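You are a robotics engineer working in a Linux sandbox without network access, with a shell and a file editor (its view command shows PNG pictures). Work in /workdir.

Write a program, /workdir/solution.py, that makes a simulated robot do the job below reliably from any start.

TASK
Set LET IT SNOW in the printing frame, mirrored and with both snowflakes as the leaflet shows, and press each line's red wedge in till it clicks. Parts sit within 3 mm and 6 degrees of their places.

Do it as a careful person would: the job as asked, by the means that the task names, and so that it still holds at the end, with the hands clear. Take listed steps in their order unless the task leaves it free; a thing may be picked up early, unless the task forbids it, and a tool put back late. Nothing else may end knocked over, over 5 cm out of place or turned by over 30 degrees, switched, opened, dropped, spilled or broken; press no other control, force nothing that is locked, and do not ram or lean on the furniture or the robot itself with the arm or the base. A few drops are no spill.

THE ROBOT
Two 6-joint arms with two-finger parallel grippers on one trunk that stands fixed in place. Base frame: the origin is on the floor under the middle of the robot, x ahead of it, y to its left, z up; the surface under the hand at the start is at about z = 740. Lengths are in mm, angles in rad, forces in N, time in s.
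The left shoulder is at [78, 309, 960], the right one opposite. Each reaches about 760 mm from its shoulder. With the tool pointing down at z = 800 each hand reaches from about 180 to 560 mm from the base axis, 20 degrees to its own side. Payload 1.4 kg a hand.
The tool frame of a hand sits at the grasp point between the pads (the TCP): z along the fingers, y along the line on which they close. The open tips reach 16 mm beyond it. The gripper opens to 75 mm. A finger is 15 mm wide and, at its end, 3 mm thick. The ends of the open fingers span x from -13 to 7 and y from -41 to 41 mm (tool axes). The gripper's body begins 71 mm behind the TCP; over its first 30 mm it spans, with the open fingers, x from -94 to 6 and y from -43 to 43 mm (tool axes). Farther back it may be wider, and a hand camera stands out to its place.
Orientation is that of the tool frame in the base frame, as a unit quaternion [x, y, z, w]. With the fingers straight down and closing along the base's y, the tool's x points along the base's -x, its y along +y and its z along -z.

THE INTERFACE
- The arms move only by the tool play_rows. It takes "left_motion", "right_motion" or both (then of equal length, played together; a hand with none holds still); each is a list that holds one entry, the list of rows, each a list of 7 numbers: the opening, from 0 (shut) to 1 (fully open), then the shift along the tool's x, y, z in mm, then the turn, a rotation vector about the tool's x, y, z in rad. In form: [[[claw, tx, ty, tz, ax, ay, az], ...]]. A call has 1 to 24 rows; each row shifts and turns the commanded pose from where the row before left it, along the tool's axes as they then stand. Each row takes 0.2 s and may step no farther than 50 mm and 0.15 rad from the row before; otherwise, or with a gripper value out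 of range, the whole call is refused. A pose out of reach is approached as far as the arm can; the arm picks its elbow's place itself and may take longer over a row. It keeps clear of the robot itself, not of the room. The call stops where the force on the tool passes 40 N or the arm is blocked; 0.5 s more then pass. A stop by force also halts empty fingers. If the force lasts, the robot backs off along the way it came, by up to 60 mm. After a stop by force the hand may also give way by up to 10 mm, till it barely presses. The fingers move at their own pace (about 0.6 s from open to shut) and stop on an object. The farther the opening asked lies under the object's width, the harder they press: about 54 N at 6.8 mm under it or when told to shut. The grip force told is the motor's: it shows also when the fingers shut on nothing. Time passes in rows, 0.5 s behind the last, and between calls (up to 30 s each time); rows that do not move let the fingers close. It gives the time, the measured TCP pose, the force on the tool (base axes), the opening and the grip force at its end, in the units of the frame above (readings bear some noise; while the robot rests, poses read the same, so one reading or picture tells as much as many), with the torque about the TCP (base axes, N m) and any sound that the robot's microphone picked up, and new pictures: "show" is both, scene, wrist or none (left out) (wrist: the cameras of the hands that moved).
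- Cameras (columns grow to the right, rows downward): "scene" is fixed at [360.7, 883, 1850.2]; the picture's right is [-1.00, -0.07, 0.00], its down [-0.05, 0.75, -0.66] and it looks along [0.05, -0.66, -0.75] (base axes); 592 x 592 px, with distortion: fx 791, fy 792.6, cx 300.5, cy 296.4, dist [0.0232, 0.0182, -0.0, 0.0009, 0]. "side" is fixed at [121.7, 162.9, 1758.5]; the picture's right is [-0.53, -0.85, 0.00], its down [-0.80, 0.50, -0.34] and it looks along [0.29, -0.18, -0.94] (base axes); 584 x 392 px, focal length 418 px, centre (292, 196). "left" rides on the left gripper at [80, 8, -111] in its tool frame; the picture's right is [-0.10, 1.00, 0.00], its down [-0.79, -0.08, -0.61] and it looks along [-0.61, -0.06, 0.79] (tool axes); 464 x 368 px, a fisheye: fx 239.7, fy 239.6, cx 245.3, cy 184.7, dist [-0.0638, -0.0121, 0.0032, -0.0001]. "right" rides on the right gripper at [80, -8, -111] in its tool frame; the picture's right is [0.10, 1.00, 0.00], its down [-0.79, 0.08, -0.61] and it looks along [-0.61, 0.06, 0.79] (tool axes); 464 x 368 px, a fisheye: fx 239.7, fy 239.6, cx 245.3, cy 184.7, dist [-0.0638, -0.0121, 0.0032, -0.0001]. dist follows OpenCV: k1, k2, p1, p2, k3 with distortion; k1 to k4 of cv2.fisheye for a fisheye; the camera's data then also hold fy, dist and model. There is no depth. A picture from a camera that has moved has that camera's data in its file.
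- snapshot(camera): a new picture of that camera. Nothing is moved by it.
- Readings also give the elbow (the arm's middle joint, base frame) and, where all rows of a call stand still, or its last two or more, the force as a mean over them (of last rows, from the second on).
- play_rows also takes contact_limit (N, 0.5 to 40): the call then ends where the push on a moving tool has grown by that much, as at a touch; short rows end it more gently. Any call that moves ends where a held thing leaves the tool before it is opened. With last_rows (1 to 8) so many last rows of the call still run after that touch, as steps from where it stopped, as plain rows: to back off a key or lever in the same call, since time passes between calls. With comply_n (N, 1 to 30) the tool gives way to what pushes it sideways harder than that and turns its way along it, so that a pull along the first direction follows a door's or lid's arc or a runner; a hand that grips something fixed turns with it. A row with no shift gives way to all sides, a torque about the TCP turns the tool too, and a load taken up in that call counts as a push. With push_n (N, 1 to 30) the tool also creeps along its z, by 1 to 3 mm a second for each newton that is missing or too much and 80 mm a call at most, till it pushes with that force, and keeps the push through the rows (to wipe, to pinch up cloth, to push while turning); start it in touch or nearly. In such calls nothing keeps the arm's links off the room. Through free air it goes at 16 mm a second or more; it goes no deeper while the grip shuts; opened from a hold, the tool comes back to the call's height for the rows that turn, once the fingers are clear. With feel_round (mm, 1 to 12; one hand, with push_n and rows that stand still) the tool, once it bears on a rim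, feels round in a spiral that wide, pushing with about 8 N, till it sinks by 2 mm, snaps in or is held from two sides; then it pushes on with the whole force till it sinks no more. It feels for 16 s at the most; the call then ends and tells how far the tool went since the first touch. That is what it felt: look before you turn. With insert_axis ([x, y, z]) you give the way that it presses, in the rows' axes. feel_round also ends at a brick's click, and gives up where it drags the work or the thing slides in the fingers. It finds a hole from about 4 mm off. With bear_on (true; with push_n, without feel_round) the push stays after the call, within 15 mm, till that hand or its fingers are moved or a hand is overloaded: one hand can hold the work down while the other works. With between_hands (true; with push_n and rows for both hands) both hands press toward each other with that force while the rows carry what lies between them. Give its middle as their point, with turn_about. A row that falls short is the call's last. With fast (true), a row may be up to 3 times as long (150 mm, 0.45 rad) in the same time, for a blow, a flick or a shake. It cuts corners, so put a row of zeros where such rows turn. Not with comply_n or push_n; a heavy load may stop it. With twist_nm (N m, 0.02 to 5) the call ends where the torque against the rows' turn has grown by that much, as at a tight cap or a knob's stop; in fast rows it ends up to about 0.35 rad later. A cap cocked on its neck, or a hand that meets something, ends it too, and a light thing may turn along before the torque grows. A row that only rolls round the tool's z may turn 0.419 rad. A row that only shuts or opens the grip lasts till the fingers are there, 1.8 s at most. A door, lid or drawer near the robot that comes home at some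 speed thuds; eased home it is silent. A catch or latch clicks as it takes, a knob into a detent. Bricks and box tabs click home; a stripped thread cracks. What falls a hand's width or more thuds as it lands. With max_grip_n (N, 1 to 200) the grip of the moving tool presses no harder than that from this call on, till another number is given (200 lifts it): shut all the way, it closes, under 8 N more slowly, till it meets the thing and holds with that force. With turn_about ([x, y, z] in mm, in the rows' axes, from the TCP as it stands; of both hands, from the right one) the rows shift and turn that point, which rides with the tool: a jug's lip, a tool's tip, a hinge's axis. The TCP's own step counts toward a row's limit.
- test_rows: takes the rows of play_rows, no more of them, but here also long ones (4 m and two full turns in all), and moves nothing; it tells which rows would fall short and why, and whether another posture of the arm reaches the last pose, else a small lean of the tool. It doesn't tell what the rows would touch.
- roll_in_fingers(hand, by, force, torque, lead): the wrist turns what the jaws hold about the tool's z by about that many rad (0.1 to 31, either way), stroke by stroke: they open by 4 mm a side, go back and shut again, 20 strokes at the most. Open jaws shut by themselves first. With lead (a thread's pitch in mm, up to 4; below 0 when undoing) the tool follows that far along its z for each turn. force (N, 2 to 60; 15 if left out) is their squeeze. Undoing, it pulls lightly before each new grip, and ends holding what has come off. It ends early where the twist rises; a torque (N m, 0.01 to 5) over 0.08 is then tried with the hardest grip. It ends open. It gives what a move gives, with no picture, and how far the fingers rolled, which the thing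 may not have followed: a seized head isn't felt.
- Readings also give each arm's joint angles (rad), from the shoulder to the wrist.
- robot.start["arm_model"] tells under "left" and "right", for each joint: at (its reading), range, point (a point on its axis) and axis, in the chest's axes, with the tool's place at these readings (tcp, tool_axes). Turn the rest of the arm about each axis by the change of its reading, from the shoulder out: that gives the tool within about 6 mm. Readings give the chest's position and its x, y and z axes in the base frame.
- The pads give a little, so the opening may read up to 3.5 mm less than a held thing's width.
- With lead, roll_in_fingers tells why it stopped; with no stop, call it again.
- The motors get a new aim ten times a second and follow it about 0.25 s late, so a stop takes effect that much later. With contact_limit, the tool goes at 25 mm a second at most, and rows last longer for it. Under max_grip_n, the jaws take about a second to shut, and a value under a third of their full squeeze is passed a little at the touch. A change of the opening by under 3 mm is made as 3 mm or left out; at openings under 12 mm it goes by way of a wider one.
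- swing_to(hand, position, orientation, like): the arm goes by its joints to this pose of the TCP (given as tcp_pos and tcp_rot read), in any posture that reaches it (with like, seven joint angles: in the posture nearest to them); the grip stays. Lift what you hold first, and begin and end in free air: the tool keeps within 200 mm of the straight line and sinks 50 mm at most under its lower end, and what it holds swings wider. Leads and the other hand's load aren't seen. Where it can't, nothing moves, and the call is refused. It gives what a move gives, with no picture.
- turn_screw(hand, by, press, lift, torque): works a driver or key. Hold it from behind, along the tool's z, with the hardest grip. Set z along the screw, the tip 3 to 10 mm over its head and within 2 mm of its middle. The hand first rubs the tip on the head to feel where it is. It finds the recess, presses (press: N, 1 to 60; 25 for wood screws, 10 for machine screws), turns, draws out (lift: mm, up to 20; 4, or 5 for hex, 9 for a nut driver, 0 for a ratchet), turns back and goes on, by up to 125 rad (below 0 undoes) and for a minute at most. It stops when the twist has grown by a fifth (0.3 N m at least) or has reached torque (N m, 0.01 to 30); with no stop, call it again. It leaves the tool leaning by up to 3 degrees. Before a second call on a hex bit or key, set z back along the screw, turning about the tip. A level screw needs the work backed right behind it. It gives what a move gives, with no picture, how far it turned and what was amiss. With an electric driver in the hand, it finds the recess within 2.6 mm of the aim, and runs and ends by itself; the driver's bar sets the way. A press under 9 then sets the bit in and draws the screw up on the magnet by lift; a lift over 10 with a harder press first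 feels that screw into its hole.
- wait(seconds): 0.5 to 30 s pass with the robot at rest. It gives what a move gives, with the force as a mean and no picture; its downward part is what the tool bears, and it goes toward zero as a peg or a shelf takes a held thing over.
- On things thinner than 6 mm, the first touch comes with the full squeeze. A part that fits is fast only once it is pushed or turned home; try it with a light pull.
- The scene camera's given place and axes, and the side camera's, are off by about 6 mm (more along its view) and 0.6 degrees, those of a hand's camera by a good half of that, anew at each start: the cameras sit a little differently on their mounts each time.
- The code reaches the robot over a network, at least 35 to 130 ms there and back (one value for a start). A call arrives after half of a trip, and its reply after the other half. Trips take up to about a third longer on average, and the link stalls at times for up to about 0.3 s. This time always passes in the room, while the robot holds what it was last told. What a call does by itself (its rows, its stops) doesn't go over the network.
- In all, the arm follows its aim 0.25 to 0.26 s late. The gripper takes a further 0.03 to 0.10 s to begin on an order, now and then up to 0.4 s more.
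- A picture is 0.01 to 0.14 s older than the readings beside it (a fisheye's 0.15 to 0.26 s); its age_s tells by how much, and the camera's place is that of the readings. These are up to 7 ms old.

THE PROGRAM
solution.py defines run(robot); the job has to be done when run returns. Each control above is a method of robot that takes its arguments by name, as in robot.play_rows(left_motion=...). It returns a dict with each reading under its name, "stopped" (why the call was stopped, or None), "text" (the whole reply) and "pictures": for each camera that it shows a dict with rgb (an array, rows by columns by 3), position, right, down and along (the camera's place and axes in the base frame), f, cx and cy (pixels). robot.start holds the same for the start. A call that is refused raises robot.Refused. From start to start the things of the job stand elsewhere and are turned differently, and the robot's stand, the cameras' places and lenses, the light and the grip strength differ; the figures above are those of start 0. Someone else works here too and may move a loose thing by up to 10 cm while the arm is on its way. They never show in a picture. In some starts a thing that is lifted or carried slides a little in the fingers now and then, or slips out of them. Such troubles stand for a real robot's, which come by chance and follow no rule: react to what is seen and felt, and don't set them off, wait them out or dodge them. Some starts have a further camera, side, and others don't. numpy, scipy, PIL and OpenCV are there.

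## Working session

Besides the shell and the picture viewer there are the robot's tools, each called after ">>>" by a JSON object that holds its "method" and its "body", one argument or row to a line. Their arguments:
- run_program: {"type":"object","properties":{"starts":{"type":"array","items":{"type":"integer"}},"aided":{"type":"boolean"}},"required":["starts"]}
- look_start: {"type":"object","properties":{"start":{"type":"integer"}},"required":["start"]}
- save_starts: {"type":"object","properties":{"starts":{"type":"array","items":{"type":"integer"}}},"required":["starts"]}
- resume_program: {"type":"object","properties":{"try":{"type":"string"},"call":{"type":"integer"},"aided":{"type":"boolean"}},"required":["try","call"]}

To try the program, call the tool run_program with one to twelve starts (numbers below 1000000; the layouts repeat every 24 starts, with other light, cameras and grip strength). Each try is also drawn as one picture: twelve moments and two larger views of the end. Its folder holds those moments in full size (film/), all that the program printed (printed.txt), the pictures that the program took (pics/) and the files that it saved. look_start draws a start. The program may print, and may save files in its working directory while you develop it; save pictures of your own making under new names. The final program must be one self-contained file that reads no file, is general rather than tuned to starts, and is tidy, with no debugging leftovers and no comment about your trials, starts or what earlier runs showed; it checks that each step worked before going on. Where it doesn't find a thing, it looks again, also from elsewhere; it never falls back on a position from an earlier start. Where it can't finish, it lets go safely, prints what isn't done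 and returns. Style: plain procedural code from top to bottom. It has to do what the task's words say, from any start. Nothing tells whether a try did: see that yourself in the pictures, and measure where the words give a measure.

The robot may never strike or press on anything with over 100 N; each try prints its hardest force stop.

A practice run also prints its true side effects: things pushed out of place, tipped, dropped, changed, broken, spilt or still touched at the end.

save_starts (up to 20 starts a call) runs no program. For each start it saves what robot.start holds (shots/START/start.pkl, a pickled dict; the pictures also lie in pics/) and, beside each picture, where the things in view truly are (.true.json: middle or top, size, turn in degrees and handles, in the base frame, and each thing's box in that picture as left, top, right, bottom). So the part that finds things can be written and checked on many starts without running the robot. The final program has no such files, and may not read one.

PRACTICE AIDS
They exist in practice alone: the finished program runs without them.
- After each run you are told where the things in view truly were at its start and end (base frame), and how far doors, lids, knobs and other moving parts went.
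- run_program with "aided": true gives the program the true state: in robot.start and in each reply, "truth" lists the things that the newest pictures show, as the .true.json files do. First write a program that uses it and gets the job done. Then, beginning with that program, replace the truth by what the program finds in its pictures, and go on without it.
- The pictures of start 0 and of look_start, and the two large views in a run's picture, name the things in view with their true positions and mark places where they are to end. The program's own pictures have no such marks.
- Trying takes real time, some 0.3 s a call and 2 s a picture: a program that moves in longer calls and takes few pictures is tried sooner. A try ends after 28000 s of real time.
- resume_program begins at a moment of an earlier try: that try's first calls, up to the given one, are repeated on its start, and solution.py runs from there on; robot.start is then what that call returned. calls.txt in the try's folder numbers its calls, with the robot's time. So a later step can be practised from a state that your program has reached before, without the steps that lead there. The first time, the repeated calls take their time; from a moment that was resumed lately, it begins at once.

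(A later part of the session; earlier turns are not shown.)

```bash
cd /workdir && awk -F'[][]' '$2>=490 && $2<=632' runs/027_start111/trace.txt | cut -c1-260; cat runs/027_start111/printed.txt
```

```text
HAVE frame [491.73  21.02 757.  ] 88
HAVE tray 1 [573.66 283.85 749.  ] 65
HAVE #2 [518.68 310.97 763.5 ] 65
HAVE E3 [576.44 284.95 764.5 ] 64
HAVE *4 [553.68 234.27 764.5 ] 63
HAVE _5 [495.74 260.37 763.5 ] 68
HAVE N6 [599.28 335.75 764.5 ] 63
HAVE A9 [611.26 208.39 764.5 ] -111
[493] insert # over -1.5 entry -1.3 tilt 34 [-0.58  0.97  1.03  0.68 -0.43 -0.96]
[493] held unseen #2
[493] find frame [(0.94)] ((2.6), ([ 0.44, -1.06,  1.26,  0.07, -0.  ,  0.14]))
[493] plate frame ((0.94), (0.5), ([ 0.45, -1.01,  1.33, -0.12,  0.05,  0.14]))
[495] plate frame ((0.93), (0.6), ([-0.43,  0.36,  0.25,  0.08,  0.02,  0.  ]))
[500] held #2 0.08 -0.4
[500] plate frame ((0.93), (0.3), ([-0.1 , -0.32,  0.05,  0.01,  0.03,  0.  ]))
[500] edge [-0.08  2.93 15.79] [ 7.56 -0.43  0.03] F [-0.3  -0.01 -0.3 ]
[501] edge [0.11 3.36 8.3 ] [ 7.92 -0.29  0.09] F [0.79 0.42 1.7 ]
[503] plate frame ((0.92), (0.4), ([ 0.31, -0.25, -0.53,  0.09,  0.04,  0.06]))
[503] edge [ 0.36 -0.09  1.97] [ 0.56 -1.09 -0.17] F [-0.88 -4.33  0.  ]
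[504] edge [ 1.44 -0.62  0.52] [ 0.21 -0.89 -0.23] F [-0.5  -3.61  9.7 ]
[505] edge [ 1.7  -1.59 -1.69] [ 0.11 -1.09 -0.36] F [-0.03  1.   13.9 ]
[506] edge [ 2.23 -2.78 -2.88] [-0.13 -1.22 -0.38] F [-0.48 -0.61 18.  ]
[507] REPLY stopped in row 6 (left hand): the arm was blocked; the commanded pose is now the measured one []
[507] STOP stopped in row 6 (left hand): the arm was blocked; the commanded pose is now the measured one
[510] --- deliver 4.3 1
[513] insert # over -1.5 entry -1.3 tilt 34 [-0.58  0.97  1.04  0.68 -0.42 -0.95]
[513] held #2 0.08 0.0
[513] find frame [(0.93)] ((1.7), ([-0.35, -0.05,  0.88,  0.09, -0.02, -0.1 ]))
[513] plate frame ((0.93), (0.3), ([-0.35,  0.01,  0.89, -0.03,  0.03, -0.05]))
[515] plate frame ((0.94), (0.3), ([-0.36,  0.  ,  0.35,  0.01,  0.02, -0.03]))
[526] held #2 0.08 -0.0
[526] plate frame ((0.93), (0.1), ([-0.13, -0.01,  0.15,  0.03,  0.01, -0.01]))
[526] edge [-4.76  5.08 23.83] [8.55 0.85 0.02] F [1.84 2.25 3.4 ]
[527] held #2 0.09 0.0
[527] plate frame ((0.93), (0.1), ([-0.02, -0.01, -0.  ,  0.04, -0.  , -0.01]))
[527] edge [-4.74  5.08 23.83] [8.57 0.85 0.02] F [1.84 2.25 3.4 ]
[528] held #2 0.09 -0.0
[528] plate frame ((0.93), (0.1), ([-0.  , -0.01,  0.  ,  0.04, -0.  , -0.01]))
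[528] edge [-4.74  5.07 23.84] [8.59 0.84 0.03] F [1.84 2.25 3.4 ]
[529] held #2 0.09 -0.1
[529] plate frame ((0.94), (0.1), ([-0.  , -0.01,  0.01,  0.04,  0.  , -0.  ]))
[529] edge [-4.74  5.06 23.84] [8.61 0.84 0.03] F [1.84 2.25 3.4 ]
[529] RETRY
[534] find frame [(0.88)] ((1.3), ([-0.09,  1.45, -0.27,  0.1 ,  0.06, -0.03]))
[534] plate frame ((0.88), (0.6), ([-0.11,  1.45, -0.26,  0.18, -0.  , -0.02]))
[534] part *4 (0.64, 0.05, (5.5), ([ 0.52, -0.38,  0.51,  1.66, -0.32, -0.16]))
[534] part N6 (0.72, 0.03, (2.8), ([-0.2 , -0.09,  0.36,  0.83, -1.09,  0.19]))
[534] part W7 None
[534] part W7 None
[534] part O12 (0.56, 0.02, (3.9), ([ 0.27, -0.36,  0.44, -1.25, -0.44,  0.26]))
[534] part *13 (0.78, 0.06, (13.8), ([-10.06,  -0.11,   0.38,   0.89,   0.73,  -0.49]))
[534] part *13 (0.45, 0.25, (1.8), ([ 1.53, -0.27,  0.19,  0.39, -0.38, -0.73]))
[534] part S16 (0.72, 0.05, (6.5), ([-0.21, -0.17,  0.55, -1.17, -1.57,  0.73]))
[534] --- deliver 6.8 1
[537] insert # over -1.5 entry -2.9 tilt 34 [-0.58  0.98  1.03  0.69 -0.42 -0.95]
[537] held #2 0.08 0.0
[537] find frame [(0.94)] ((1.7), ([ 0.26, -0.67,  1.09,  0.05, -0.  ,  0.15]))
[537] plate frame ((0.94), (0.4), ([ 0.26, -0.64,  1.14, -0.07,  0.05,  0.14]))
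[539] plate frame ((0.93), (0.4), ([0.15, 0.13, 0.08, 0.08, 0.02, 0.08]))
[550] held #2 0.07 -0.0
[550] plate frame ((0.94), (0.3), ([ 0.48, -0.24, -0.1 ,  0.04, -0.02,  0.07]))
[550] edge [-5.63  6.93 23.63] [ 8.51  0.8  -0.02] F [-1.91 -3.35  2.3 ]
[551] held #2 0.07 -0.0
[551] plate frame ((0.93), (0.1), ([ 0.03, -0.01, -0.04,  0.04,  0.  ,  0.  ]))
[551] edge [-5.66  6.91 23.66] [ 8.54  0.8  -0.02] F [-1.91 -3.35  2.3 ]
[552] held #2 0.07 -0.0
[552] plate frame ((0.94), (0.1), ([ 0.01,  0.  , -0.02,  0.04,  0.  ,  0.  ]))
[552] edge [-5.67  6.91 23.67] [ 8.56  0.79 -0.02] F [-1.91 -3.35  2.3 ]
[553] held #2 0.07 -0.0
[553] plate frame ((0.94), (0.1), ([ 0.01,  0.01, -0.01,  0.04,  0.  , -0.  ]))
[553] edge [-5.68  6.9  23.68] [ 8.58  0.78 -0.02] F [-1.91 -3.35  2.3 ]
[553] RETRY
[558] find frame [(0.89)] ((1.0), ([-0.06,  0.86, -0.24,  0.02,  0.07,  0.01]))
[558] plate frame ((0.89), (0.2), ([-0.07,  0.87, -0.22,  0.11,  0.01,  0.01]))
[558] part *4 (0.64, 0.06, (4.0), ([ 0.05, -0.31,  0.45,  1.46, -0.13, -0.15]))
[558] part N6 (0.72, 0.03, (2.0), ([ 0.02, -0.04,  0.35,  1.05, -0.42,  0.09]))
[558] part W7 None
[558] part W7 None
[558] part O12 (0.54, 0.03, (3.3), ([-0.09, -0.38,  0.41, -1.  , -0.18,  0.57]))
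[558] part *13 (0.77, 0.05, (1.0), ([-0.45,  0.3 , -0.13,  0.44, -0.06, -0.32]))
[558] part S16 (0.7, 0.05, (5.2), ([ 0.01, -0.14,  0.54, -1.25, -1.17,  0.6 ]))
[558] --- deliver 7.8 0
[561] held #2 0.03 0.0
[563] put [-1.7  3.   3.6] [-0.65  0.77  3.3   0.09  0.25  0.1 ]
[564] put [-1.8  1.6  3.7] [-0.96  0.8   2.98  0.05  0.31  0.09]
[565] put [-2.7  3.3  5.7] [-1.05  1.21  2.79  0.09  0.34  0.07]
[569] part #2 (0.86, 0.01, (1.6), ([ 1.89,  1.42,  3.11, -0.44,  0.82,  0.08]))
[569] part #2 (0.83, 0.04, (15.1), ([ 2.51,  1.19,  1.45,  0.79,  7.32, -0.71]))
[569] ===== pick # #2 right 2.8
[574] ident [ 443.44 -173.22  744.48] [('#', 0.02, 0.84, 133, (1.0)), ('#', 0.02, 0.84, 132, (1.0))]
[574] part #2 (0.87, 0.02, (9.9), ([-1.  ,  1.03,  2.22, -3.88,  0.09, -1.81]))
[576] part #2 (0.85, 0.02, (1.6), ([ 0.28, -0.06,  0.35, -1.22,  0.5 ,  0.53]))
[576] pick off [  0.13  -0.15 -22.38  -0.05   0.02   0.01]
[582] part #2 (0.81, 0.03, (0.5), ([ 0.76,  0.12, -0.38, -0.45,  1.13,  0.06]))
[582] pick off [ 0.08 -0.42  0.61 -0.4   0.14  0.17]
[583] width 22.9 [0.09 0.   0.61 0.   0.14 0.  ]
[584] --- deliver 1.5 1
[588] insert # over -2.0 entry -2.9 tilt 19 [0.5  0.88 1.15 0.82 0.21 1.03]
[588] held #2 0.09 -0.3
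[588] find frame [(0.92)] ((1.4), ([ 0.21, -0.5 ,  0.41,  0.  , -0.2 ,  0.15]))
[588] plate frame ((0.92), (0.5), ([ 0.19, -0.56,  0.37, -0.08, -0.13,  0.08]))
[590] plate frame ((0.82), (0.7), ([ 0.34, -0.12, -0.08,  0.02, -0.15,  0.03]))
[592] held unseen #2
[592] plate frame ((0.81), (1.0), ([ 0.29,  0.21, -0.39,  0.07, -0.12,  0.02]))
[592] edge [-2.88  8.41 23.94] [ 8.68  0.05 -0.09] F [-2.26  2.24  4.4 ]
[593] held unseen #2
[593] plate frame ((0.78), (0.5), ([ 0.1 , -0.01, -0.09,  0.03, -0.1 ,  0.01]))
[593] edge [-2.97  8.38 24.09] [ 8.7   0.11 -0.1 ] F [-2.26  2.24  4.4 ]
[594] held unseen #2
[594] plate frame ((0.8), (0.3), ([ 0.06, -0.01, -0.05,  0.03, -0.08,  0.01]))
[594] edge [-3.01  8.36 24.18] [ 8.72  0.16 -0.1 ] F [-2.26  2.24  4.4 ]
[595] held unseen #2
[595] plate frame ((0.82), (0.3), ([ 0.06,  0.  , -0.04,  0.02, -0.07,  0.01]))
[595] edge [-3.06  8.35 24.24] [ 8.74  0.19 -0.1 ] F [-2.26  2.24  4.4 ]
[595] RETRY
[600] find frame [(0.88)] ((1.3), ([0.42, 1.49, 0.55, 0.15, 0.05, 0.06]))
[600] plate frame ((0.88), (0.9), ([0.46, 1.41, 0.39, 0.12, 0.01, 0.08]))
[600] part *4 (0.76, 0.05, (0.5), ([ 0.24, -0.04,  0.05,  0.05, -0.68,  0.14]))
[600] part N6 (0.66, 0.07, (1.4), ([ 0.58,  0.18,  0.27,  0.5 ,  0.57, -0.26]))
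[600] part W7 (0.7, 0.04, (3.6), ([-1.4 , -0.12,  0.56, -0.48,  0.24, -1.06]))
[600] part O12 (0.68, 0.05, (3.4), ([-0.73, -0.43,  0.58, -0.22,  0.02,  0.22]))
[600] part *13 (0.64, 0.08, (4.2), ([ 0.29,  0.26,  0.74, -0.42, -0.35,  0.12]))
[600] part S16 (0.42, 0.02, (1.1), ([ 2.63, -0.09,  0.15, -0.14, -0.28,  0.23]))
[600] --- deliver 3.1 1
[603] insert # over -2.0 entry -2.9 tilt 19 [0.5  0.87 1.16 0.81 0.21 1.03]
[603] held unseen #2
[603] find frame [(0.91)] ((1.3), ([ 0.99,  0.11,  0.05,  0.02, -0.2 ,  0.22]))
[603] plate frame ((0.91), (0.6), ([ 0.95,  0.06,  0.04, -0.05, -0.14,  0.15]))
[605] plate frame ((0.82), (0.7), ([ 0.26, -0.35,  0.14,  0.02, -0.16, -0.04]))
[607] held #2 0.09 0.0
[607] plate frame ((0.81), (1.9), ([-0.29, -0.32, -0.61, -0.01, -0.08,  0.  ]))
[607] edge [-3.25  4.03 23.54] [ 8.4  -0.07 -0.45] F [ 1.28 -2.97  2.4 ]
[608] held #2 0.09 0.0
[608] plate frame ((0.82), (0.6), ([ 0.06, -0.02, -0.15, -0.02, -0.08,  0.03]))
[608] edge [-3.31  4.   23.7 ] [ 8.41 -0.03 -0.46] F [ 1.28 -2.97  2.4 ]
[609] held #2 0.09 0.1
[609] plate frame ((0.82), (0.4), ([ 0.03,  0.02, -0.08, -0.01, -0.07,  0.01]))
[609] edge [-3.35  4.   23.77] [ 8.41  0.   -0.47] F [ 1.28 -2.97  2.4 ]
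[610] held #2 0.1 -0.0
[610] plate frame ((0.8), (0.4), ([ 0.03,  0.04, -0.08, -0.  , -0.07,  0.01]))
[610] edge [-3.37  4.   23.84] [ 8.42  0.04 -0.48] F [ 1.28 -2.97  2.4 ]
[610] RETRY
[615] find frame [(0.86)] ((2.1), ([-0.44,  0.71,  0.27,  0.27,  0.03,  0.04]))
[615] plate frame ((0.86), (0.4), ([-0.39,  0.6 ,  0.07,  0.13,  0.04,  0.01]))
[615] part *4 (0.75, 0.07, (0.6), ([ 0.19,  0.04,  0.02, -0.6 , -0.5 ,  0.02]))
[615] part N6 (0.78, 0.05, (1.9), ([ 0.01,  0.25,  0.35, -0.42,  0.57,  0.49]))
[615] part W7 (0.72, 0.03, (4.3), ([-0.09, -0.14,  0.67, -0.2 , -0.4 , -1.08]))
[615] part O12 (0.68, 0.04, (5.8), ([ 0.02, -0.46,  0.73, -0.31, -0.62,  0.82]))
[615] part *13 (0.65, 0.08, (6.5), ([ 0.41, -0.04,  1.01, -0.09, -0.18,  0.05]))
[615] part S16 (0.5, 0.08, (2.1), ([-0.99, -0.24,  0.24,  0.68, -0.9 , -0.22]))
[615] --- deliver 5.6 1
[618] insert # over -2.0 entry -2.9 tilt 19 [0.5  0.88 1.17 0.8  0.22 1.03]
[618] held unseen #2
[618] find frame [(0.91)] ((1.2), ([ 1.65,  0.47,  0.15, -0.03, -0.19,  0.27]))
[618] plate frame ((0.91), (0.9), ([ 1.61,  0.42,  0.18, -0.06, -0.16,  0.21]))
[620] plate frame ((0.83), (1.5), ([-0.36, -0.94,  0.07,  0.  , -0.15, -0.12]))
[626] held unseen #2
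[626] plate frame ((0.8), (1.6), ([ 0.13, -0.05, -0.74,  0.03, -0.11,  0.03]))
[626] edge [-2.93  7.08 24.01] [ 8.22 -0.49 -0.21] F [ 1.8  -3.55  0.7 ]
[627] held unseen #2
[627] plate frame ((0.8), (0.7), ([ 0.15, -0.01, -0.19,  0.01, -0.1 ,  0.02]))
[627] edge [-3.07  7.05 24.24] [ 8.24 -0.42 -0.23] F [ 1.8  -3.55  0.7 ]
[628] held unseen #2
[628] plate frame ((0.81), (0.6), ([ 0.1 ,  0.02, -0.15,  0.01, -0.09,  0.01]))
[628] edge [-3.16  7.04 24.39] [ 8.25 -0.38 -0.24] F [ 1.8  -3.55  0.7 ]
[629] held unseen #2
[629] plate frame ((0.82), (0.5), ([ 0.08,  0.02, -0.12,  0.01, -0.07,  0.  ]))
[629] edge [-3.23  7.03 24.51] [ 8.27 -0.34 -0.25] F [ 1.8  -3.55  0.7 ]
[629] RETRY
calls 794 cpu 173 {'test_rows': 55, 'snapshot': 236, 'play_rows': 997, 'swing_to': 1}
```

```bash
cd /workdir && cat src/f_job.py
```

```text
# ---------------------------------------------------------------- the job

def rise(hand):
    """Goes straight up till the fingers, and a part in them, are clear of all that stands on the table."""
    glide(hand, raised(tool(hand), max(TABLE + 75 - tool(hand)[2, 3], 5)), 8)


def let_go(hand, opening):
    ARMS[hand]['held'] = None
    try:
        ease(hand)
    finally:
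        set_fingers(hand, opening)
    rise(hand)


def close_in(hand, name, G):
    """Lowers the open fingers around a part while watching it. Tells whether they have got to the grasp G."""
    allowed = np.array([1.5, 2, 1.1, 2 * DEG, 2.5 * DEG, 2.5 * DEG])
    glide(hand, raised(place_of(name) @ G, 20), 8)
    for attempt in range(5):
        if not see_part(hand, snap(hand), name):
            break
        off = miss(hand, place_of(name) @ G, (0, 0, 16))
        trace('pick off', off * UNITS)
        if (abs(off) < (1.2 + 0.2 * attempt) * allowed).all():
            return True
        if abs(off[:3]).max() > 3.5:
            glide(hand, place_of(name) @ G, 4)
        settle(hand, place_of(name) @ G, allowed)
    trace('RETRY pick')
    return False


def pick(hand, name, G):
    """Takes a loose part with the grasp G. Tells whether it is held; one that isn't where it was is searched for."""
    arm, kind = ARMS[hand], THINGS[name]['kind']
    arm['claw'] = opening_for(kind, G) / 75
    swing(hand, raised(place_of(name) @ G, HOVER))
    pic = snap(hand)
    read = name_part(hand, pic, place_of(name)[:3, 3])
    if read not in (name, None):
        return False
    if not read and not see_part(hand, pic, name):
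        return lose(name)
    if not close_in(hand, name, G):
        rise(hand)
        return lose(name)
    square = pose(level_axes(G))
    held = inv(place_of(name) @ square) @ tool(hand)
    arm['grip'] = inv(square @ pose(ry(np.arctan2(held[2, 0], -held[0, 0])) @ DOWN, held[:3, 3] * [1, 0, 1]))
    set_fingers(hand, 0, max_grip_n=40)
    trace('width', arm['opening'], between(inv(G), arm['grip']) * UNITS)
    if abs(arm['opening'] + 1 - (opening_for(kind, G) - 19)) > 3:
        let_go(hand, opening_for(kind, G))
        return lose(name)
    arm['held'], THINGS[name]['where'] = name, 'held'
    rise(hand)
    return True


def set_down(hand, T):
    """Puts the held part down at a resting place, unless a look from above shows that something has changed."""
    arm, name = ARMS[hand], ARMS[hand]['held']
    kind, before = THINGS[name]['kind'], set(parts('loose'))
    swing(hand, raised(T, HOVER) @ inv(arm['grip']))
    pic = snap(hand)
    see_held(hand, pic)
    take_stock(hand, pic, T[:3, 3], 70)
    if set(parts('loose')) - before:
        return
    goal, foot = T @ inv(arm['grip']), apply(arm['grip'], (0, 0, -height(kind)))
    glide(hand, raised(goal, 6))
    for push in (1.5, 3, 4.5):
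        follow(hand, [bearing(hand, raised(goal, 6 - 6 * share), foot, [0, 0, -push * share])
                      for share in np.linspace(0 if push < 2 else 0.9, 1, 5)[1:]], False)
        trace('put', arm['force'], between(T, tool(hand) @ arm['grip']) * UNITS)
        if (tool(hand) @ arm['grip'])[2, 3] < T[2, 3] + 1.5:
            break
    note(name, kind, levelled(tool(hand) @ arm['grip'], T[2, 3]), (2, 0.05))
    let_go(hand, opening_for(kind, inv(arm['grip'])))
    if not see_part(hand, snap(hand), name):
        lose(name)


def insert(hand, line, seat, side):
    """Sets the held part in its seat: leans it, dips its low edge into the slot, sweeps that to the wall, rights
    the part and lowers it. Then slides it up to its neighbour, or presses the wedge till it clicks.
    Tells whether it went in; if not, it stays in the hand."""
    arm, name, clicks = ARMS[hand], ARMS[hand]['held'], STATE['clicks']
    kind, edge = THINGS[name]['kind'], low_edge(seat, side)[:3, 3]
    over = overhang(kind, seat, inv(arm['grip'])) if set_parts(line) else -9
    first, last = free_end(line) - WIDTH[kind] / 2 - max(over, 0), WIDTH[kind] / 2 - SLOT_END[line]
    entry = max(first - 6, (first + last) / 2, last - 1) - seat[0, 3]

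    def point():
        return apply(arm['grip'] @ inv(seat), edge)

    def goal(*stage):
        return place_of('frame') @ slot_pose(seat, side, *stage) @ inv(arm['grip'])

    def edge_now():
        """How far the low edge is along from its seat, across, and over the slot's floor."""
        off = apply(inv(place_of('frame')) @ tool(hand), point()) - edge
        trace('edge', off * [1, -side, 1] + [0, 0.3, 0], Rotation.from_matrix((inv(place_of('frame')) @ tool(hand) @ arm['grip'] @ inv(seat))[:3, :3]).as_rotvec() / DEG * [-side, 1, 1], 'F', place_of('frame')[:3, :3].T @ arm['force'] * [-1, -side, 1])
        return off

    def press(start, *legs):
        """Moves through stages of (along, gap, rise, lean) and a push (along, to the wall, down), in so many rows."""
        path = []
        for rows, *end in legs:
            for stage in np.linspace(start, end, rows + 1)[1:]:
                push = place_of('frame')[:3, :3] @ (stage[4:] * [1, side, -1])
                path.append(bearing(hand, goal(*stage[:4]), point(), push))
            start = end
        follow(hand, path, False)
        return start

    def line_up():
        swing(hand, goal(entry, 4.5, HOVER + 10, LEAN))
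        pic, was = snap(hand), place_of('frame')
        trace('insert', kind, 'over', round(over, 1), 'entry', round(entry, 1), 'tilt', round(np.arcsin(-arm['grip'][0, 2]) / DEG), angles(hand))
        see_held(hand, pic)
        if not find_plate(hand, pic, 'frame') or apart(was, place_of('frame')) > 20:
            return False
        glide(hand, goal(entry, 4.5, 28, LEAN), 8)
        if not see_plate(hand, snap(hand), 'frame'):
            return False
        glide(hand, goal(entry, 4.5, 15, LEAN), 4)
        allowed = np.array([1.1 if kind == '#' else 1.6, 1.5, 2, 1.5 * DEG, 2 * DEG, 0.7 * DEG])
        for attempt in range(4):
            settle(hand, goal(entry, 4.5, 15, LEAN), allowed, point())
            pic = snap(hand)
            see_held(hand, pic)
            if not see_plate(hand, pic, 'frame'):
                return False
            trace(edge_now())
            if (abs(miss(hand, goal(entry, 4.5, 15, LEAN), point())) < (1.3 + 0.2 * attempt) * allowed).all():
                return True
        return False

    def lower():
        stage = press((entry, 4.5, 15, LEAN, 0, 0, 0), (5, entry, 4.5, 8, LEAN, 0, 0, 1.5))
        if edge_now()[2] > 10.2:
            return False
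        press(stage, (5, entry, 0, 7.5, LEAN, 0, 3, 1.5), (7, entry, 0, 4.5, 2 * DEG, 0, 2, 2),
              (4, entry, 0, 0, 0, 0, 0.5, 3))
        return see_plate(hand, snap(hand), 'frame') and edge_now()[2] < (8 if kind == '#' else 3.5)

    def slide_up(stage):
        end, push = (0, 2.5) if over < -0.5 else (-over - 2, 0)
        press(stage, (2, entry, 0.3, 0, 0, 0, 0, 1), (5, end, 0.3, 0, 0, push, 0, 1))
        along, _, lift = edge_now()
        if lift > 3.5:
            trace('HIGH', round(lift, 1))
            press((along, 0.3, lift, 0, 0, 0, 0), (4, along - 1, 0.3, 0, 0, 0, 0, 2))
        return edge_now()[2] < 5.5

    try:
        down, stage = line_up() and lower(), (entry, 0, 0, 0, 0, 0.5, 3)
        if down and kind == '#':
            for push in (9, 14, 19, 25):
                if STATE['clicks'] == clicks:
                    stage = press(stage, (4, entry, 0, 0, 0, 0, 0, push))
                    trace(edge_now())
            press(stage, (3, entry, 0, 0, 0, 0, 0, 2))
        elif down:
            down = slide_up(stage)
    except InterruptedError:
        if kind != '#' or STATE['clicks'] == clicks:
            raise
    if not (STATE['clicks'] > clicks if kind == '#' else down):
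        trace('RETRY')
        ease(hand)
        rise(hand)
        return False
    packed, seat = seat[0, 3], shift(min(edge_now()[0], 0), 0, 0) @ seat
    end = seat[0, 3] + WIDTH[kind] / 2
    for other in sorted(set_parts(line), key=lambda n: THINGS[n]['seat'][0, 3]):
        half = WIDTH[THINGS[other]['kind']] / 2
        THINGS[other]['seat'][0, 3] = max(THINGS[other]['seat'][0, 3], end + half)
        end = THINGS[other]['seat'][0, 3] + half
    THINGS[name].update(where='set', seat=seat, packed=packed)
    let_go(hand, 42)
    loosen('frame', (0.3, 0.002))
    return True


def see_set(hand, pic, name):
    """Checks that a part stands in its slot, and measures how far along."""
    expected = part_view(hand, name)
    fit = track_part(hand, pic, name, expected, np.diag(np.array([3, 0.4, 0.4, DEG, DEG, DEG]) ** 2))
    if fit:
        seat = THINGS[name]['seat']
        seat[0, 3] = min(seat[0, 3] + seat[0, 0] * between(expected, fit[0])[0], THINGS[name]['packed'] + 0.5)
    return bool(fit)


def check_set(hand, name):
    """Looks whether the part that was just let go stands in its slot; if no view shows it there, it is searched for."""
    pic = snap(hand)
    if see_plate(hand, pic, 'frame') and see_set(hand, pic, name):
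        return
    for around in (0, 0.7, -0.7):
        hand, pic = look_at(place_of('frame')[:3, 3], around)
        if hand and find_plate(hand, pic, 'frame') and see_set(hand, pic, name):
            return
    trace('UNSEEN', name)
    lose(name)


def check_frame(hand, line):
    """Finds the frame again, and the parts that are set in a line."""
    for around in (0, 0.7, -0.7):
        _, pic = look_at(place_of('frame')[:3, 3], around, [hand])
        if pic and find_plate(hand, pic, 'frame'):
            for name in set_parts(line):
                see_set(hand, pic, name)
            return
    survey()


def drag(name, hand, G, path):
    """Pinches a wall of the frame or a tray, slides it over the table along the path, and looks where it is.
    The pose that a tray first came from is kept as its home."""
    arm, opening, planned = ARMS[hand], pinches(name)[1], place_of(name)
    if not look_over(name, [hand], 1) or apart(planned, place_of(name)) > 15:
        return
    goal = place_of(name) @ G
    if not can_go(hand, raised(goal, HOVER), goal, path[-1] @ G):
        return
    arm['claw'] = opening / 75
    swing(hand, raised(goal, HOVER))
    if not find_plate(hand, snap(hand), name) or apart(planned, place_of(name)) > 15:
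        return
    goal = place_of(name) @ G
    glide(hand, raised(goal, 14))
    settle(hand, raised(goal, 14), np.array([4, 2, 3, 2 * DEG, 3 * DEG, 2 * DEG]))
    try:
        follow(hand, [bearing(hand, raised(goal, 14 - 14 * share), (0, 0, 16), [0, 0, -4 * share ** 2])
                      for share in np.linspace(0, 1, 8)[1:]], False)
        trace('pinch', arm['force'], miss(hand, goal, (0, 0, 16)) * UNITS)
        ease(hand)
        set_fingers(hand, 0, max_grip_n=60)
        began, grip = place_of(name), inv(place_of(name)) @ tool(hand)
        if name != 'frame' and all(apart(home, began) > 270 for home in STATE['homes']):
            STATE['homes'].append(began)
        load = {part: inv(began) @ place_of(part) for part in cargo(name)}
        stages = [T for start, end in zip([began, *path], path) for T in line_to(start, end, 5)]
        follow(hand, [angles_for(hand, T @ grip) for T in stages], False)
        trace('dragged', arm['opening'], arm['force'], between(path[-1], tool(hand) @ inv(grip)) * UNITS)
        note(name, THINGS[name]['kind'], levelled(tool(hand) @ inv(grip), began[2, 3]), (8, 0.08))
        for part, T in load.items():
            note(part, THINGS[part]['kind'], place_of(name) @ T, (8, 0.08))
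    finally:
        let_go(hand, opening)
    look_over(name)


def bring_near(bearable):
    """Slides the frame or a tray whose hardship is over that to an easier place. Tells whether there was one."""
    steps = slide_steps(180, 20, range(-75, 76, 15))
    if any(arm['held'] for arm in ARMS.values()):
        return False
    for name in plates():
        now = hardship(name, place_of(name)[None])[0]
        trace('hardship', name, round(now, 1))
        if now > bearable:
            paths, free = slide_paths(name, steps, bare_table(look_out()))
            costs = hardship(name, paths[free, -1]) + np.linalg.norm(steps[free] / [60, 60, 0.5], axis=1)
            slide = best_slide(name, paths[free][costs < now - 4], costs[costs < now - 4])
            if slide:
                trace('===== slide', name, slide[0], between(place_of(name), slide[2][-1]) * UNITS, hardship(name, slide[2][-1:]))
                drag(name, *slide)
                return True
    return False


def put_back(home):
    """Slides the tray that came from this pose back to it. Tells whether it is there."""
    for _ in range(5):
        trays = [name for name in plates() if name != 'frame' and apart(place_of(name), home) < 270]
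        if not trays:
            survey()
            continue
        name = min(trays, key=lambda name: apart(place_of(name), home))
        way = np.r_[home[:2, 3] - place_of(name)[:2, 3], wrap(2 * (heading(home) - heading(place_of(name)))) / 2]
        trace('===== back', name, way)
        if np.hypot(*way[:2]) + 85 * abs(way[2]) < 32:
            return True
        offsets = slide_steps(20, 10, (-6, 0, 6))
        paths, free = slide_paths(name, way + offsets, bare_table(look_out()))
        slide = best_slide(name, paths[free], np.linalg.norm(offsets[free] / [5, 5, 0.06], axis=1))
        if slide:
            drag(name, *slide)
    return False


def recover():
    """After a stop: rises clear, and looks for the part if it has left the fingers."""
    hand = STATE['working']
    arm, stopped_at = ARMS[hand], tool(hand)[:3, 3]
    for _ in range(2):
        try:
            rise(hand)
        except InterruptedError:
            pass
        if arm['held'] and arm['opening'] < 7:
            THINGS[arm['held']]['where'], arm['held'] = 'gone', None
            return search(stopped_at)
        if not arm['lost']:
            return
        resync(hand)


def carefully(step, *arguments):
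    """Takes a step of the job, and recovers if the robot stops it. Gives what the step gives, or None if stopped."""
    for _ in range(3):
        try:
            return step(*arguments)
        except (InterruptedError, STATE['robot'].Refused):
            trace('STOP', sys.exc_info()[1])
            step, arguments = recover, ()


def fetch(kind, seat):
    """Picks up the loose part of a kind that is easiest to bring to a seat. Gives False if there is none to reach."""
    options = [(*best_pick(name, seat), name) for name in parts('loose') if THINGS[name]['kind'] == kind]
    cost, hand, G, name = min(options, key=lambda option: option[0], default=(np.inf, None, None, None))
    trace('===== pick', kind, name, hand, round(cost, 1))
    if cost == np.inf:
        return False
    take_turn(hand)
    goal = place_of(name) @ G
    if can_go(hand, raised(goal, HOVER), goal):
        ARMS[hand]['shunned'].append((goal, 3))
        if pick(hand, name, G):
            ARMS[hand]['shunned'].pop()


def deliver(hand, line, seat):
    """Brings the held part into its seat, or to where it can be taken in a better way. Gives False if it can't."""
    arm, name = ARMS[hand], ARMS[hand]['held']
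    cost, T, side = best_delivery(hand, seat)
    trace('--- deliver', round(cost, 1), side)
    if cost == np.inf:
        return False
    goal = (place_of('frame') @ T if side else T) @ inv(arm['grip'])
    if not can_go(hand, raised(goal, HOVER), goal):
        return None
    if not side:
        return set_down(hand, T)
    arm['shunned'].append((place_of('frame') @ slot_pose(T, side, 0, 4.5, 12, LEAN) @ inv(arm['grip']), 2.5))
    if not insert(hand, line, T, side):
        check_frame(hand, line)
    elif THINGS[name]['kind'] != '#':
        check_set(hand, name)


def set_part(line, place):
    """Brings a part of the right kind into a place of a line. Tells whether it is there."""
    kind, seat = LINES[line][place], seat_of(line, place)
    remedies = [(bring_near, 13), (survey,), (comb, kind), (bring_near, 7)] * 2
    for arm in ARMS.values():
        arm['shunned'] = []
    for attempt in range(1, 60):
        if len(set_parts(line)) > place:
            return True
        if 'frame' not in plates():
            stuck = True
        elif ARMS[STATE['working']]['held']:
            stuck = carefully(deliver, STATE['working'], line, seat) is False
        else:
            stuck = carefully(fetch, kind, seat) is False
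        if stuck and not remedies:
            break
        if stuck:
            carefully(*remedies.pop(0))
        elif attempt % 4 == 0 and len(set_parts(line)) == place:
            carefully(bring_near, 10)
    return len(set_parts(line)) > place


def put_away(hand):
    """Puts the held part down at the free place that is easiest to reach, or else where it was taken."""
    arm = ARMS[hand]
    places = resting_places(arm['held'])[0] if 'frame' in plates() else np.zeros((0, 4, 4))
    costs = reach_costs(hand, places, inv(arm['grip'])[None])[:, 0]
    set_down(hand, places[costs.argmin()] if np.isfinite(costs).any() else place_of(arm['held']))


def run(robot):
    begin(robot)
    for _ in range(2):
        if carefully(survey):
            break
    trace(''.join(f"\nHAVE {n} {place_of(n)[:3, 3]} {int(heading(place_of(n)) / DEG)}" for n in plates() + parts('loose')))
    for _ in range(4):
        if carefully(bring_near, 13) is False:
            break
    for line, place in seats_to_fill():
        if not set_part(line, place):
            print(f'Not done: line {line + 1} from place {place + 1} on' + (', and line 2.' if line == 0 else '.'))
            break
    for _ in range(3):
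        if ARMS[STATE['working']]['held']:
            carefully(put_away, STATE['working'])
    for home in STATE['homes']:
        if not any(carefully(put_back, home) for _ in range(2)):
            print('Not done: a tray is not back in its place.')
    carefully(park, STATE['working'])
```

```bash
cd /workdir && awk -F'[][]' '$2>=440 && $2<=492' runs/027_start111/trace.txt | grep -v '^HAVE' | cut -c1-220; echo ......; awk -F'[][]' '$2>=745' runs/027_start111/trace.txt | cut -c1-220; ls runs/027_start111; ls runs/027_start111/pics | wc -l; sed -n 500,535p runs/027_start111/calls.txt | cut -c1-250
```

```text
[441] held W7 0.02 -0.4
[441] plate frame ((0.93), (4.4), ([-1.26,  1.17, -0.21,  0.14,  0.01, -0.19]))
[441] edge [-5.98  5.73 16.75] [8.21 0.09 0.16] F [-1.29 -0.23 -0.6 ]
[442] edge [-5.19  4.22  8.67] [ 7.73 -0.26  0.13] F [-1.95 -1.85  4.3 ]
[444] plate frame ((0.91), (0.5), ([ 0.47, -0.43, -0.24,  0.08,  0.03,  0.12]))
[444] edge [-2.88  0.02  1.36] [ 0.34 -1.26 -0.02] F [-2.12 -2.86  2.4 ]
[445] edge [4.79 0.79 0.72] [ 0.1  -0.87  0.26] F [ 0.34 -1.49  0.3 ]
[445] edge [4.79 0.79 0.72] [ 0.1  -0.87  0.26] F [ 0.34 -1.49  0.3 ]
[445] edge [4.79 0.79 0.72] [ 0.1  -0.87  0.26] F [ 0.34 -1.49  0.3 ]
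[449] plate frame ((0.92), (0.4), ([ 0.31, -0.42,  0.72, -0.02,  0.01,  0.01]))
[449] part W7 (0.81, 0.03, (4.8), ([ 0.27,  0.41,  0.63,  0.67,  0.73, -0.57]))
[449] ===== pick * *13 right 3.0
[455] ident [ 493.46 -242.62  742.96] [('*', 0.04, 0.82, 84, (1.0)), ('*', 0.04, 0.82, 84, (1.0)), ('*', 0.26, 0.76, -177, (1.0)), ('*', 0.27, 0.75, 170, (1.0))]
[455] part *13 (0.82, 0.04, (0.4), ([-0.72,  0.53, -0.79,  0.26,  0.76, -0.13]))
[457] part *13 (0.81, 0.05, (0.4), ([ 1.15, -0.06, -0.48, -0.08,  0.41, -0.06]))
[457] pick off [  1.51  -0.75 -18.43  -0.24   0.04   0.19]
[459] part *13 (0.76, 0.04, (0.5), ([-0.18, -0.16, -0.24,  0.01,  0.52, -0.25]))
[459] pick off [0.44 0.32 0.31 0.02 0.08 0.03]
[460] width 22.9 [0.44 0.   0.31 0.   0.08 0.  ]
[461] --- deliver 1.6 1
[464] insert * over -3.2 entry -5.7 tilt 27 [0.49 0.85 1.24 0.69 0.34 1.02]
[464] held *13 0.05 -0.0
[464] find frame [(0.88)] ((1.5), ([ 0.23, -0.37,  0.32,  0.03, -0.23,  0.15]))
[464] plate frame ((0.88), (0.6), ([ 0.22, -0.42,  0.28, -0.04, -0.17,  0.09]))
[466] plate frame ((0.86), (2.8), ([ 1.22,  0.18, -0.13, -0.01, -0.24,  0.11]))
[469] held *13 0.09 -0.1
[469] plate frame ((0.84), (1.9), ([-0.18, -0.36, -0.25,  0.04, -0.2 ,  0.01]))
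[469] edge [-5.05  5.42 17.06] [ 8.08  0.01 -0.15] F [ 0.34 -1.59 -0.5 ]
[470] edge [-6.56  2.48  8.62] [ 7.63  0.41 -0.02] F [ 1.06 -2.27  3.7 ]
[472] plate frame ((0.74), (4.8), ([ 1.32,  0.15, -1.78, -0.01, -0.23,  0.2 ]))
[472] edge [-9.56 -0.22  1.87] [ 0.16  1.14 -0.18] F [ 0.15 -1.9   1.7 ]
[473] edge [ 2.72 -0.47  2.55] [-0.33 -0.68 -0.2 ] F [ 2.55 -1.83  1.3 ]
[473] edge [ 2.72 -0.47  2.55] [-0.33 -0.68 -0.2 ] F [ 2.55 -1.83  1.3 ]
[473] edge [ 2.72 -0.47  2.55] [-0.33 -0.68 -0.2 ] F [ 2.55 -1.83  1.3 ]
[477] plate frame ((0.85), (1.2), ([ 0.03,  0.27,  0.3 , -0.1 , -0.11,  0.02]))
[477] part *13 (0.77, 0.08, (6.6), ([-0.62, -0.09,  0.97,  0.22, -0.16, -0.67]))
[477] ===== pick # #2 left 6.0
[483] ident [516.23 310.98 743.49] [('#', 0.01, 0.83, 67, (1.0)), ('#', 0.01, 0.82, 65, (1.0))]
[483] part #2 (0.84, 0.01, (0.7), ([-0.38,  1.52, -0.63,  0.61,  1.05,  0.09]))
[485] part #2 (0.85, 0.01, (2.1), ([ 1.59,  0.56, -0.54,  0.34,  1.78, -0.13]))
[485] pick off [ -0.32   0.86 -19.52   0.15  -0.04   0.07]
[487] part #2 (0.82, 0.02, (2.7), ([-0.99, -0.28,  0.28,  0.82,  1.05,  0.62]))
[487] pick off [ 0.13  1.06  0.3  -0.13 -0.11  0.28]
[488] width 22.9 [ 0.12  0.    0.29  0.   -0.1   0.  ]
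[489] --- deliver 3.8 1
......
[753] held #2 0.05 0.7
[753] plate frame ((0.68), (1.4), ([-1.24,  0.07, -0.35,  0.03,  0.18, -0.03]))
[753] edge [ 0.37  1.23 20.29] [ 7.6  -0.94  0.16] F [-1.57 -2.86  3.3 ]
[754] held #2 0.05 0.6
[754] plate frame ((0.67), (0.3), ([-0.17,  0.02,  0.05, -0.03,  0.06,  0.02]))
[754] edge [ 0.51  1.23 20.18] [ 7.62 -0.99  0.14] F [-1.57 -2.86  3.3 ]
[755] held #2 0.05 0.6
[755] plate frame ((0.67), (0.3), ([-0.16,  0.01,  0.02, -0.03,  0.05,  0.01]))
[755] edge [ 0.64  1.23 20.09] [ 7.63 -1.03  0.14] F [-1.57 -2.86  3.3 ]
[756] held #2 0.05 0.6
[756] plate frame ((0.69), (0.2), ([-0.16,  0.  ,  0.01, -0.01,  0.05,  0.  ]))
[756] edge [ 0.77  1.22 20.02] [ 7.63 -1.07  0.14] F [-1.57 -2.86  3.3 ]
[756] RETRY
[761] find frame [(0.84)] ((0.3), ([ 0.34,  0.49, -0.25,  0.07,  0.06,  0.03]))
[761] plate frame ((0.85), (0.1), ([ 0.34,  0.48, -0.25,  0.06,  0.01,  0.04]))
[761] part *4 (0.76, 0.07, (1.2), ([-0.11, -0.04, -0.  , -0.38, -0.9 , -0.53]))
[761] part N6 (0.52, 0.02, (0.5), ([ 0.12,  0.07,  0.11, -0.59, -0.05,  0.18]))
[761] part W7 (0.74, 0.03, (3.3), ([ 0.17, -0.11,  0.59, -0.25, -0.09, -0.99]))
[761] part O12 (0.7, 0.04, (4.6), ([-0.01, -0.31,  0.78, -0.24,  0.05,  0.29]))
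[761] part *13 (0.7, 0.08, (4.1), ([ 1.35, -0.13,  0.76, -0.03,  0.36,  0.27]))
[761] part S16 None
[761] part S16 None
[761] --- deliver 9.3 1
[764] insert # over -3.2 entry -2.9 tilt 34 [0.42 0.77 1.4  0.58 0.47 1.08]
[764] held #2 0.07 0.1
[764] find frame [(0.82)] ((3.3), ([-1.27, -0.03,  1.16, -0.16,  0.13, -0.09]))
[764] plate frame ((0.83), (0.1), ([-0.18, -0.18,  0.24, -0.05,  0.01, -0.02]))
[766] plate frame ((0.71), (0.4), ([-0.21,  0.13,  0.3 ,  0.02,  0.07, -0.01]))
[768] held #2 0.09 0.4
[768] plate frame ((0.63), (0.3), ([-0.21,  0.21,  0.06,  0.02,  0.07, -0.  ]))
[768] edge [-1.93  5.34 16.52] [ 8.46 -0.31 -0.08] F [ 0.7  -0.18  0.2 ]
[769] edge [-4.13  2.93 10.1 ] [ 7.94  0.22 -0.09] F [ 1.02 -0.77  4.1 ]
[771] plate frame ((0.69), (2.2), ([-2.13,  0.06, -1.3 ,  0.12,  0.28, -0.11]))
[771] edge [-2.7  -8.77 10.68] [-1.34  0.13  0.01] F [ 1.37 -2.87  7.  ]
[771] RETRY
[776] find frame [(0.84)] ((1.7), ([1.09, 0.87, 0.25, 0.12, 0.06, 0.08]))
[776] plate frame ((0.84), (0.4), ([ 1.1 ,  0.85,  0.27,  0.05, -0.05,  0.12]))
[776] part *4 (0.75, 0.09, (1.6), ([ 0.08, -0.14, -0.11, -0.8 , -0.48, -0.76]))
[776] part N6 (0.47, 0.02, (0.9), ([ 0.02,  0.11,  0.13,  0.03, -0.18,  0.8 ]))
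[776] part W7 (0.74, 0.03, (3.2), ([-0.01, -0.07,  0.59, -0.35, -0.34, -0.88]))
[776] part O12 (0.71, 0.04, (4.4), ([ 0.01, -0.34,  0.74, -0.3 , -0.05,  0.46]))
[776] part *13 (0.68, 0.07, (4.8), ([-0.  , -0.08,  0.83, -0.33, -0.03,  0.6 ]))
[776] part S16 (0.32, 0.01, (2.5), ([ 4.4 , -0.02,  0.1 ,  0.41, -0.16, -0.25]))
[776] --- deliver 9.9 -1
[779] insert # over -3.2 entry -2.9 tilt 34 [0.38 1.06 0.85 1.11 0.59 1.09]
[779] held unseen #2
[779] find frame [(0.8), (0.8)] ((1.6), ([-1.29, -0.2 ,  1.01,  0.06,  0.04, -0.06]))
[779] plate frame ((0.81), (0.0), ([-0.14, -0.29, -0.11, -0.01, -0.  , -0.04]))
[781] plate frame ((0.73), (0.3), ([-0.39, -0.15,  0.08, -0.05,  0.04,  0.01]))
[783] held #2 0.04 0.3
[783] plate frame ((0.65), (0.2), ([-0.03, -0.19,  0.05,  0.03, -0.01, -0.03]))
[783] edge [-2.56  4.18 14.93] [7.92 0.01 0.27] F [-1.14 -1.67  0.  ]
[784] edge [-2.27  1.9   7.74] [ 7.29 -0.02  0.11] F [-0.23  2.61  0.1 ]
[786] plate frame ((0.58), (2.5), ([-2.43,  0.11, -1.21,  0.17,  0.28, -0.16]))
[786] edge [ 1.09 -0.32  0.72] [-0.29 -0.44  0.05] F [0.54 1.59 1.6 ]
[787] edge [-0.14  0.74 -1.12] [-0.2  -0.04  0.15] F [-0.33 -1.09 10.  ]
[788] REPLY None ['heard: snap']
[788] edge [-1.15  2.64 -3.47] [ 0.19  0.12 -0.  ] F [-1.19  0.53 12.8 ]
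[789] edge [ 1.1  -0.17 -0.17] [-0.38 -0.56  0.14] F [-2.02 -0.75  0.3 ]
calls.txt
film
film.png
log.pkl
pics
printed.txt
solution.py
trace.txt
wall.pkl
488
500 955.4 s snapshot
501 957.6 s play_rows
502 961.8 s play_rows
503 961.9 s snapshot
504 963.8 s play_rows
505 965.6 s play_rows
506 967.4 s play_rows
507 969.2 s play_rows
508 971.3 s play_rows
509 972.1 s swing_to
510 973.5 s play_rows
511 973.8 s test_rows
512 976.3 s play_rows
513 976.4 s snapshot
514 978.4 s play_rows
515 978.5 s snapshot
516 980.4 s play_rows
517 981.6 s play_rows
518 982.8 s play_rows
519 984.0 s play_rows
520 985.3 s play_rows
521 986.6 s play_rows
522 987.8 s play_rows
523 989.0 s play_rows
524 990.3 s play_rows
525 991.5 s play_rows
526 991.6 s snapshot
527 991.8 s snapshot
528 992.0 s snapshot
529 992.1 s snapshot
530 993.2 s play_rows
531 994.9 s play_rows
532 995.0 s test_rows
533 998.8 s play_rows
534 998.9 s snapshot
535 999.6 s test_rows
```

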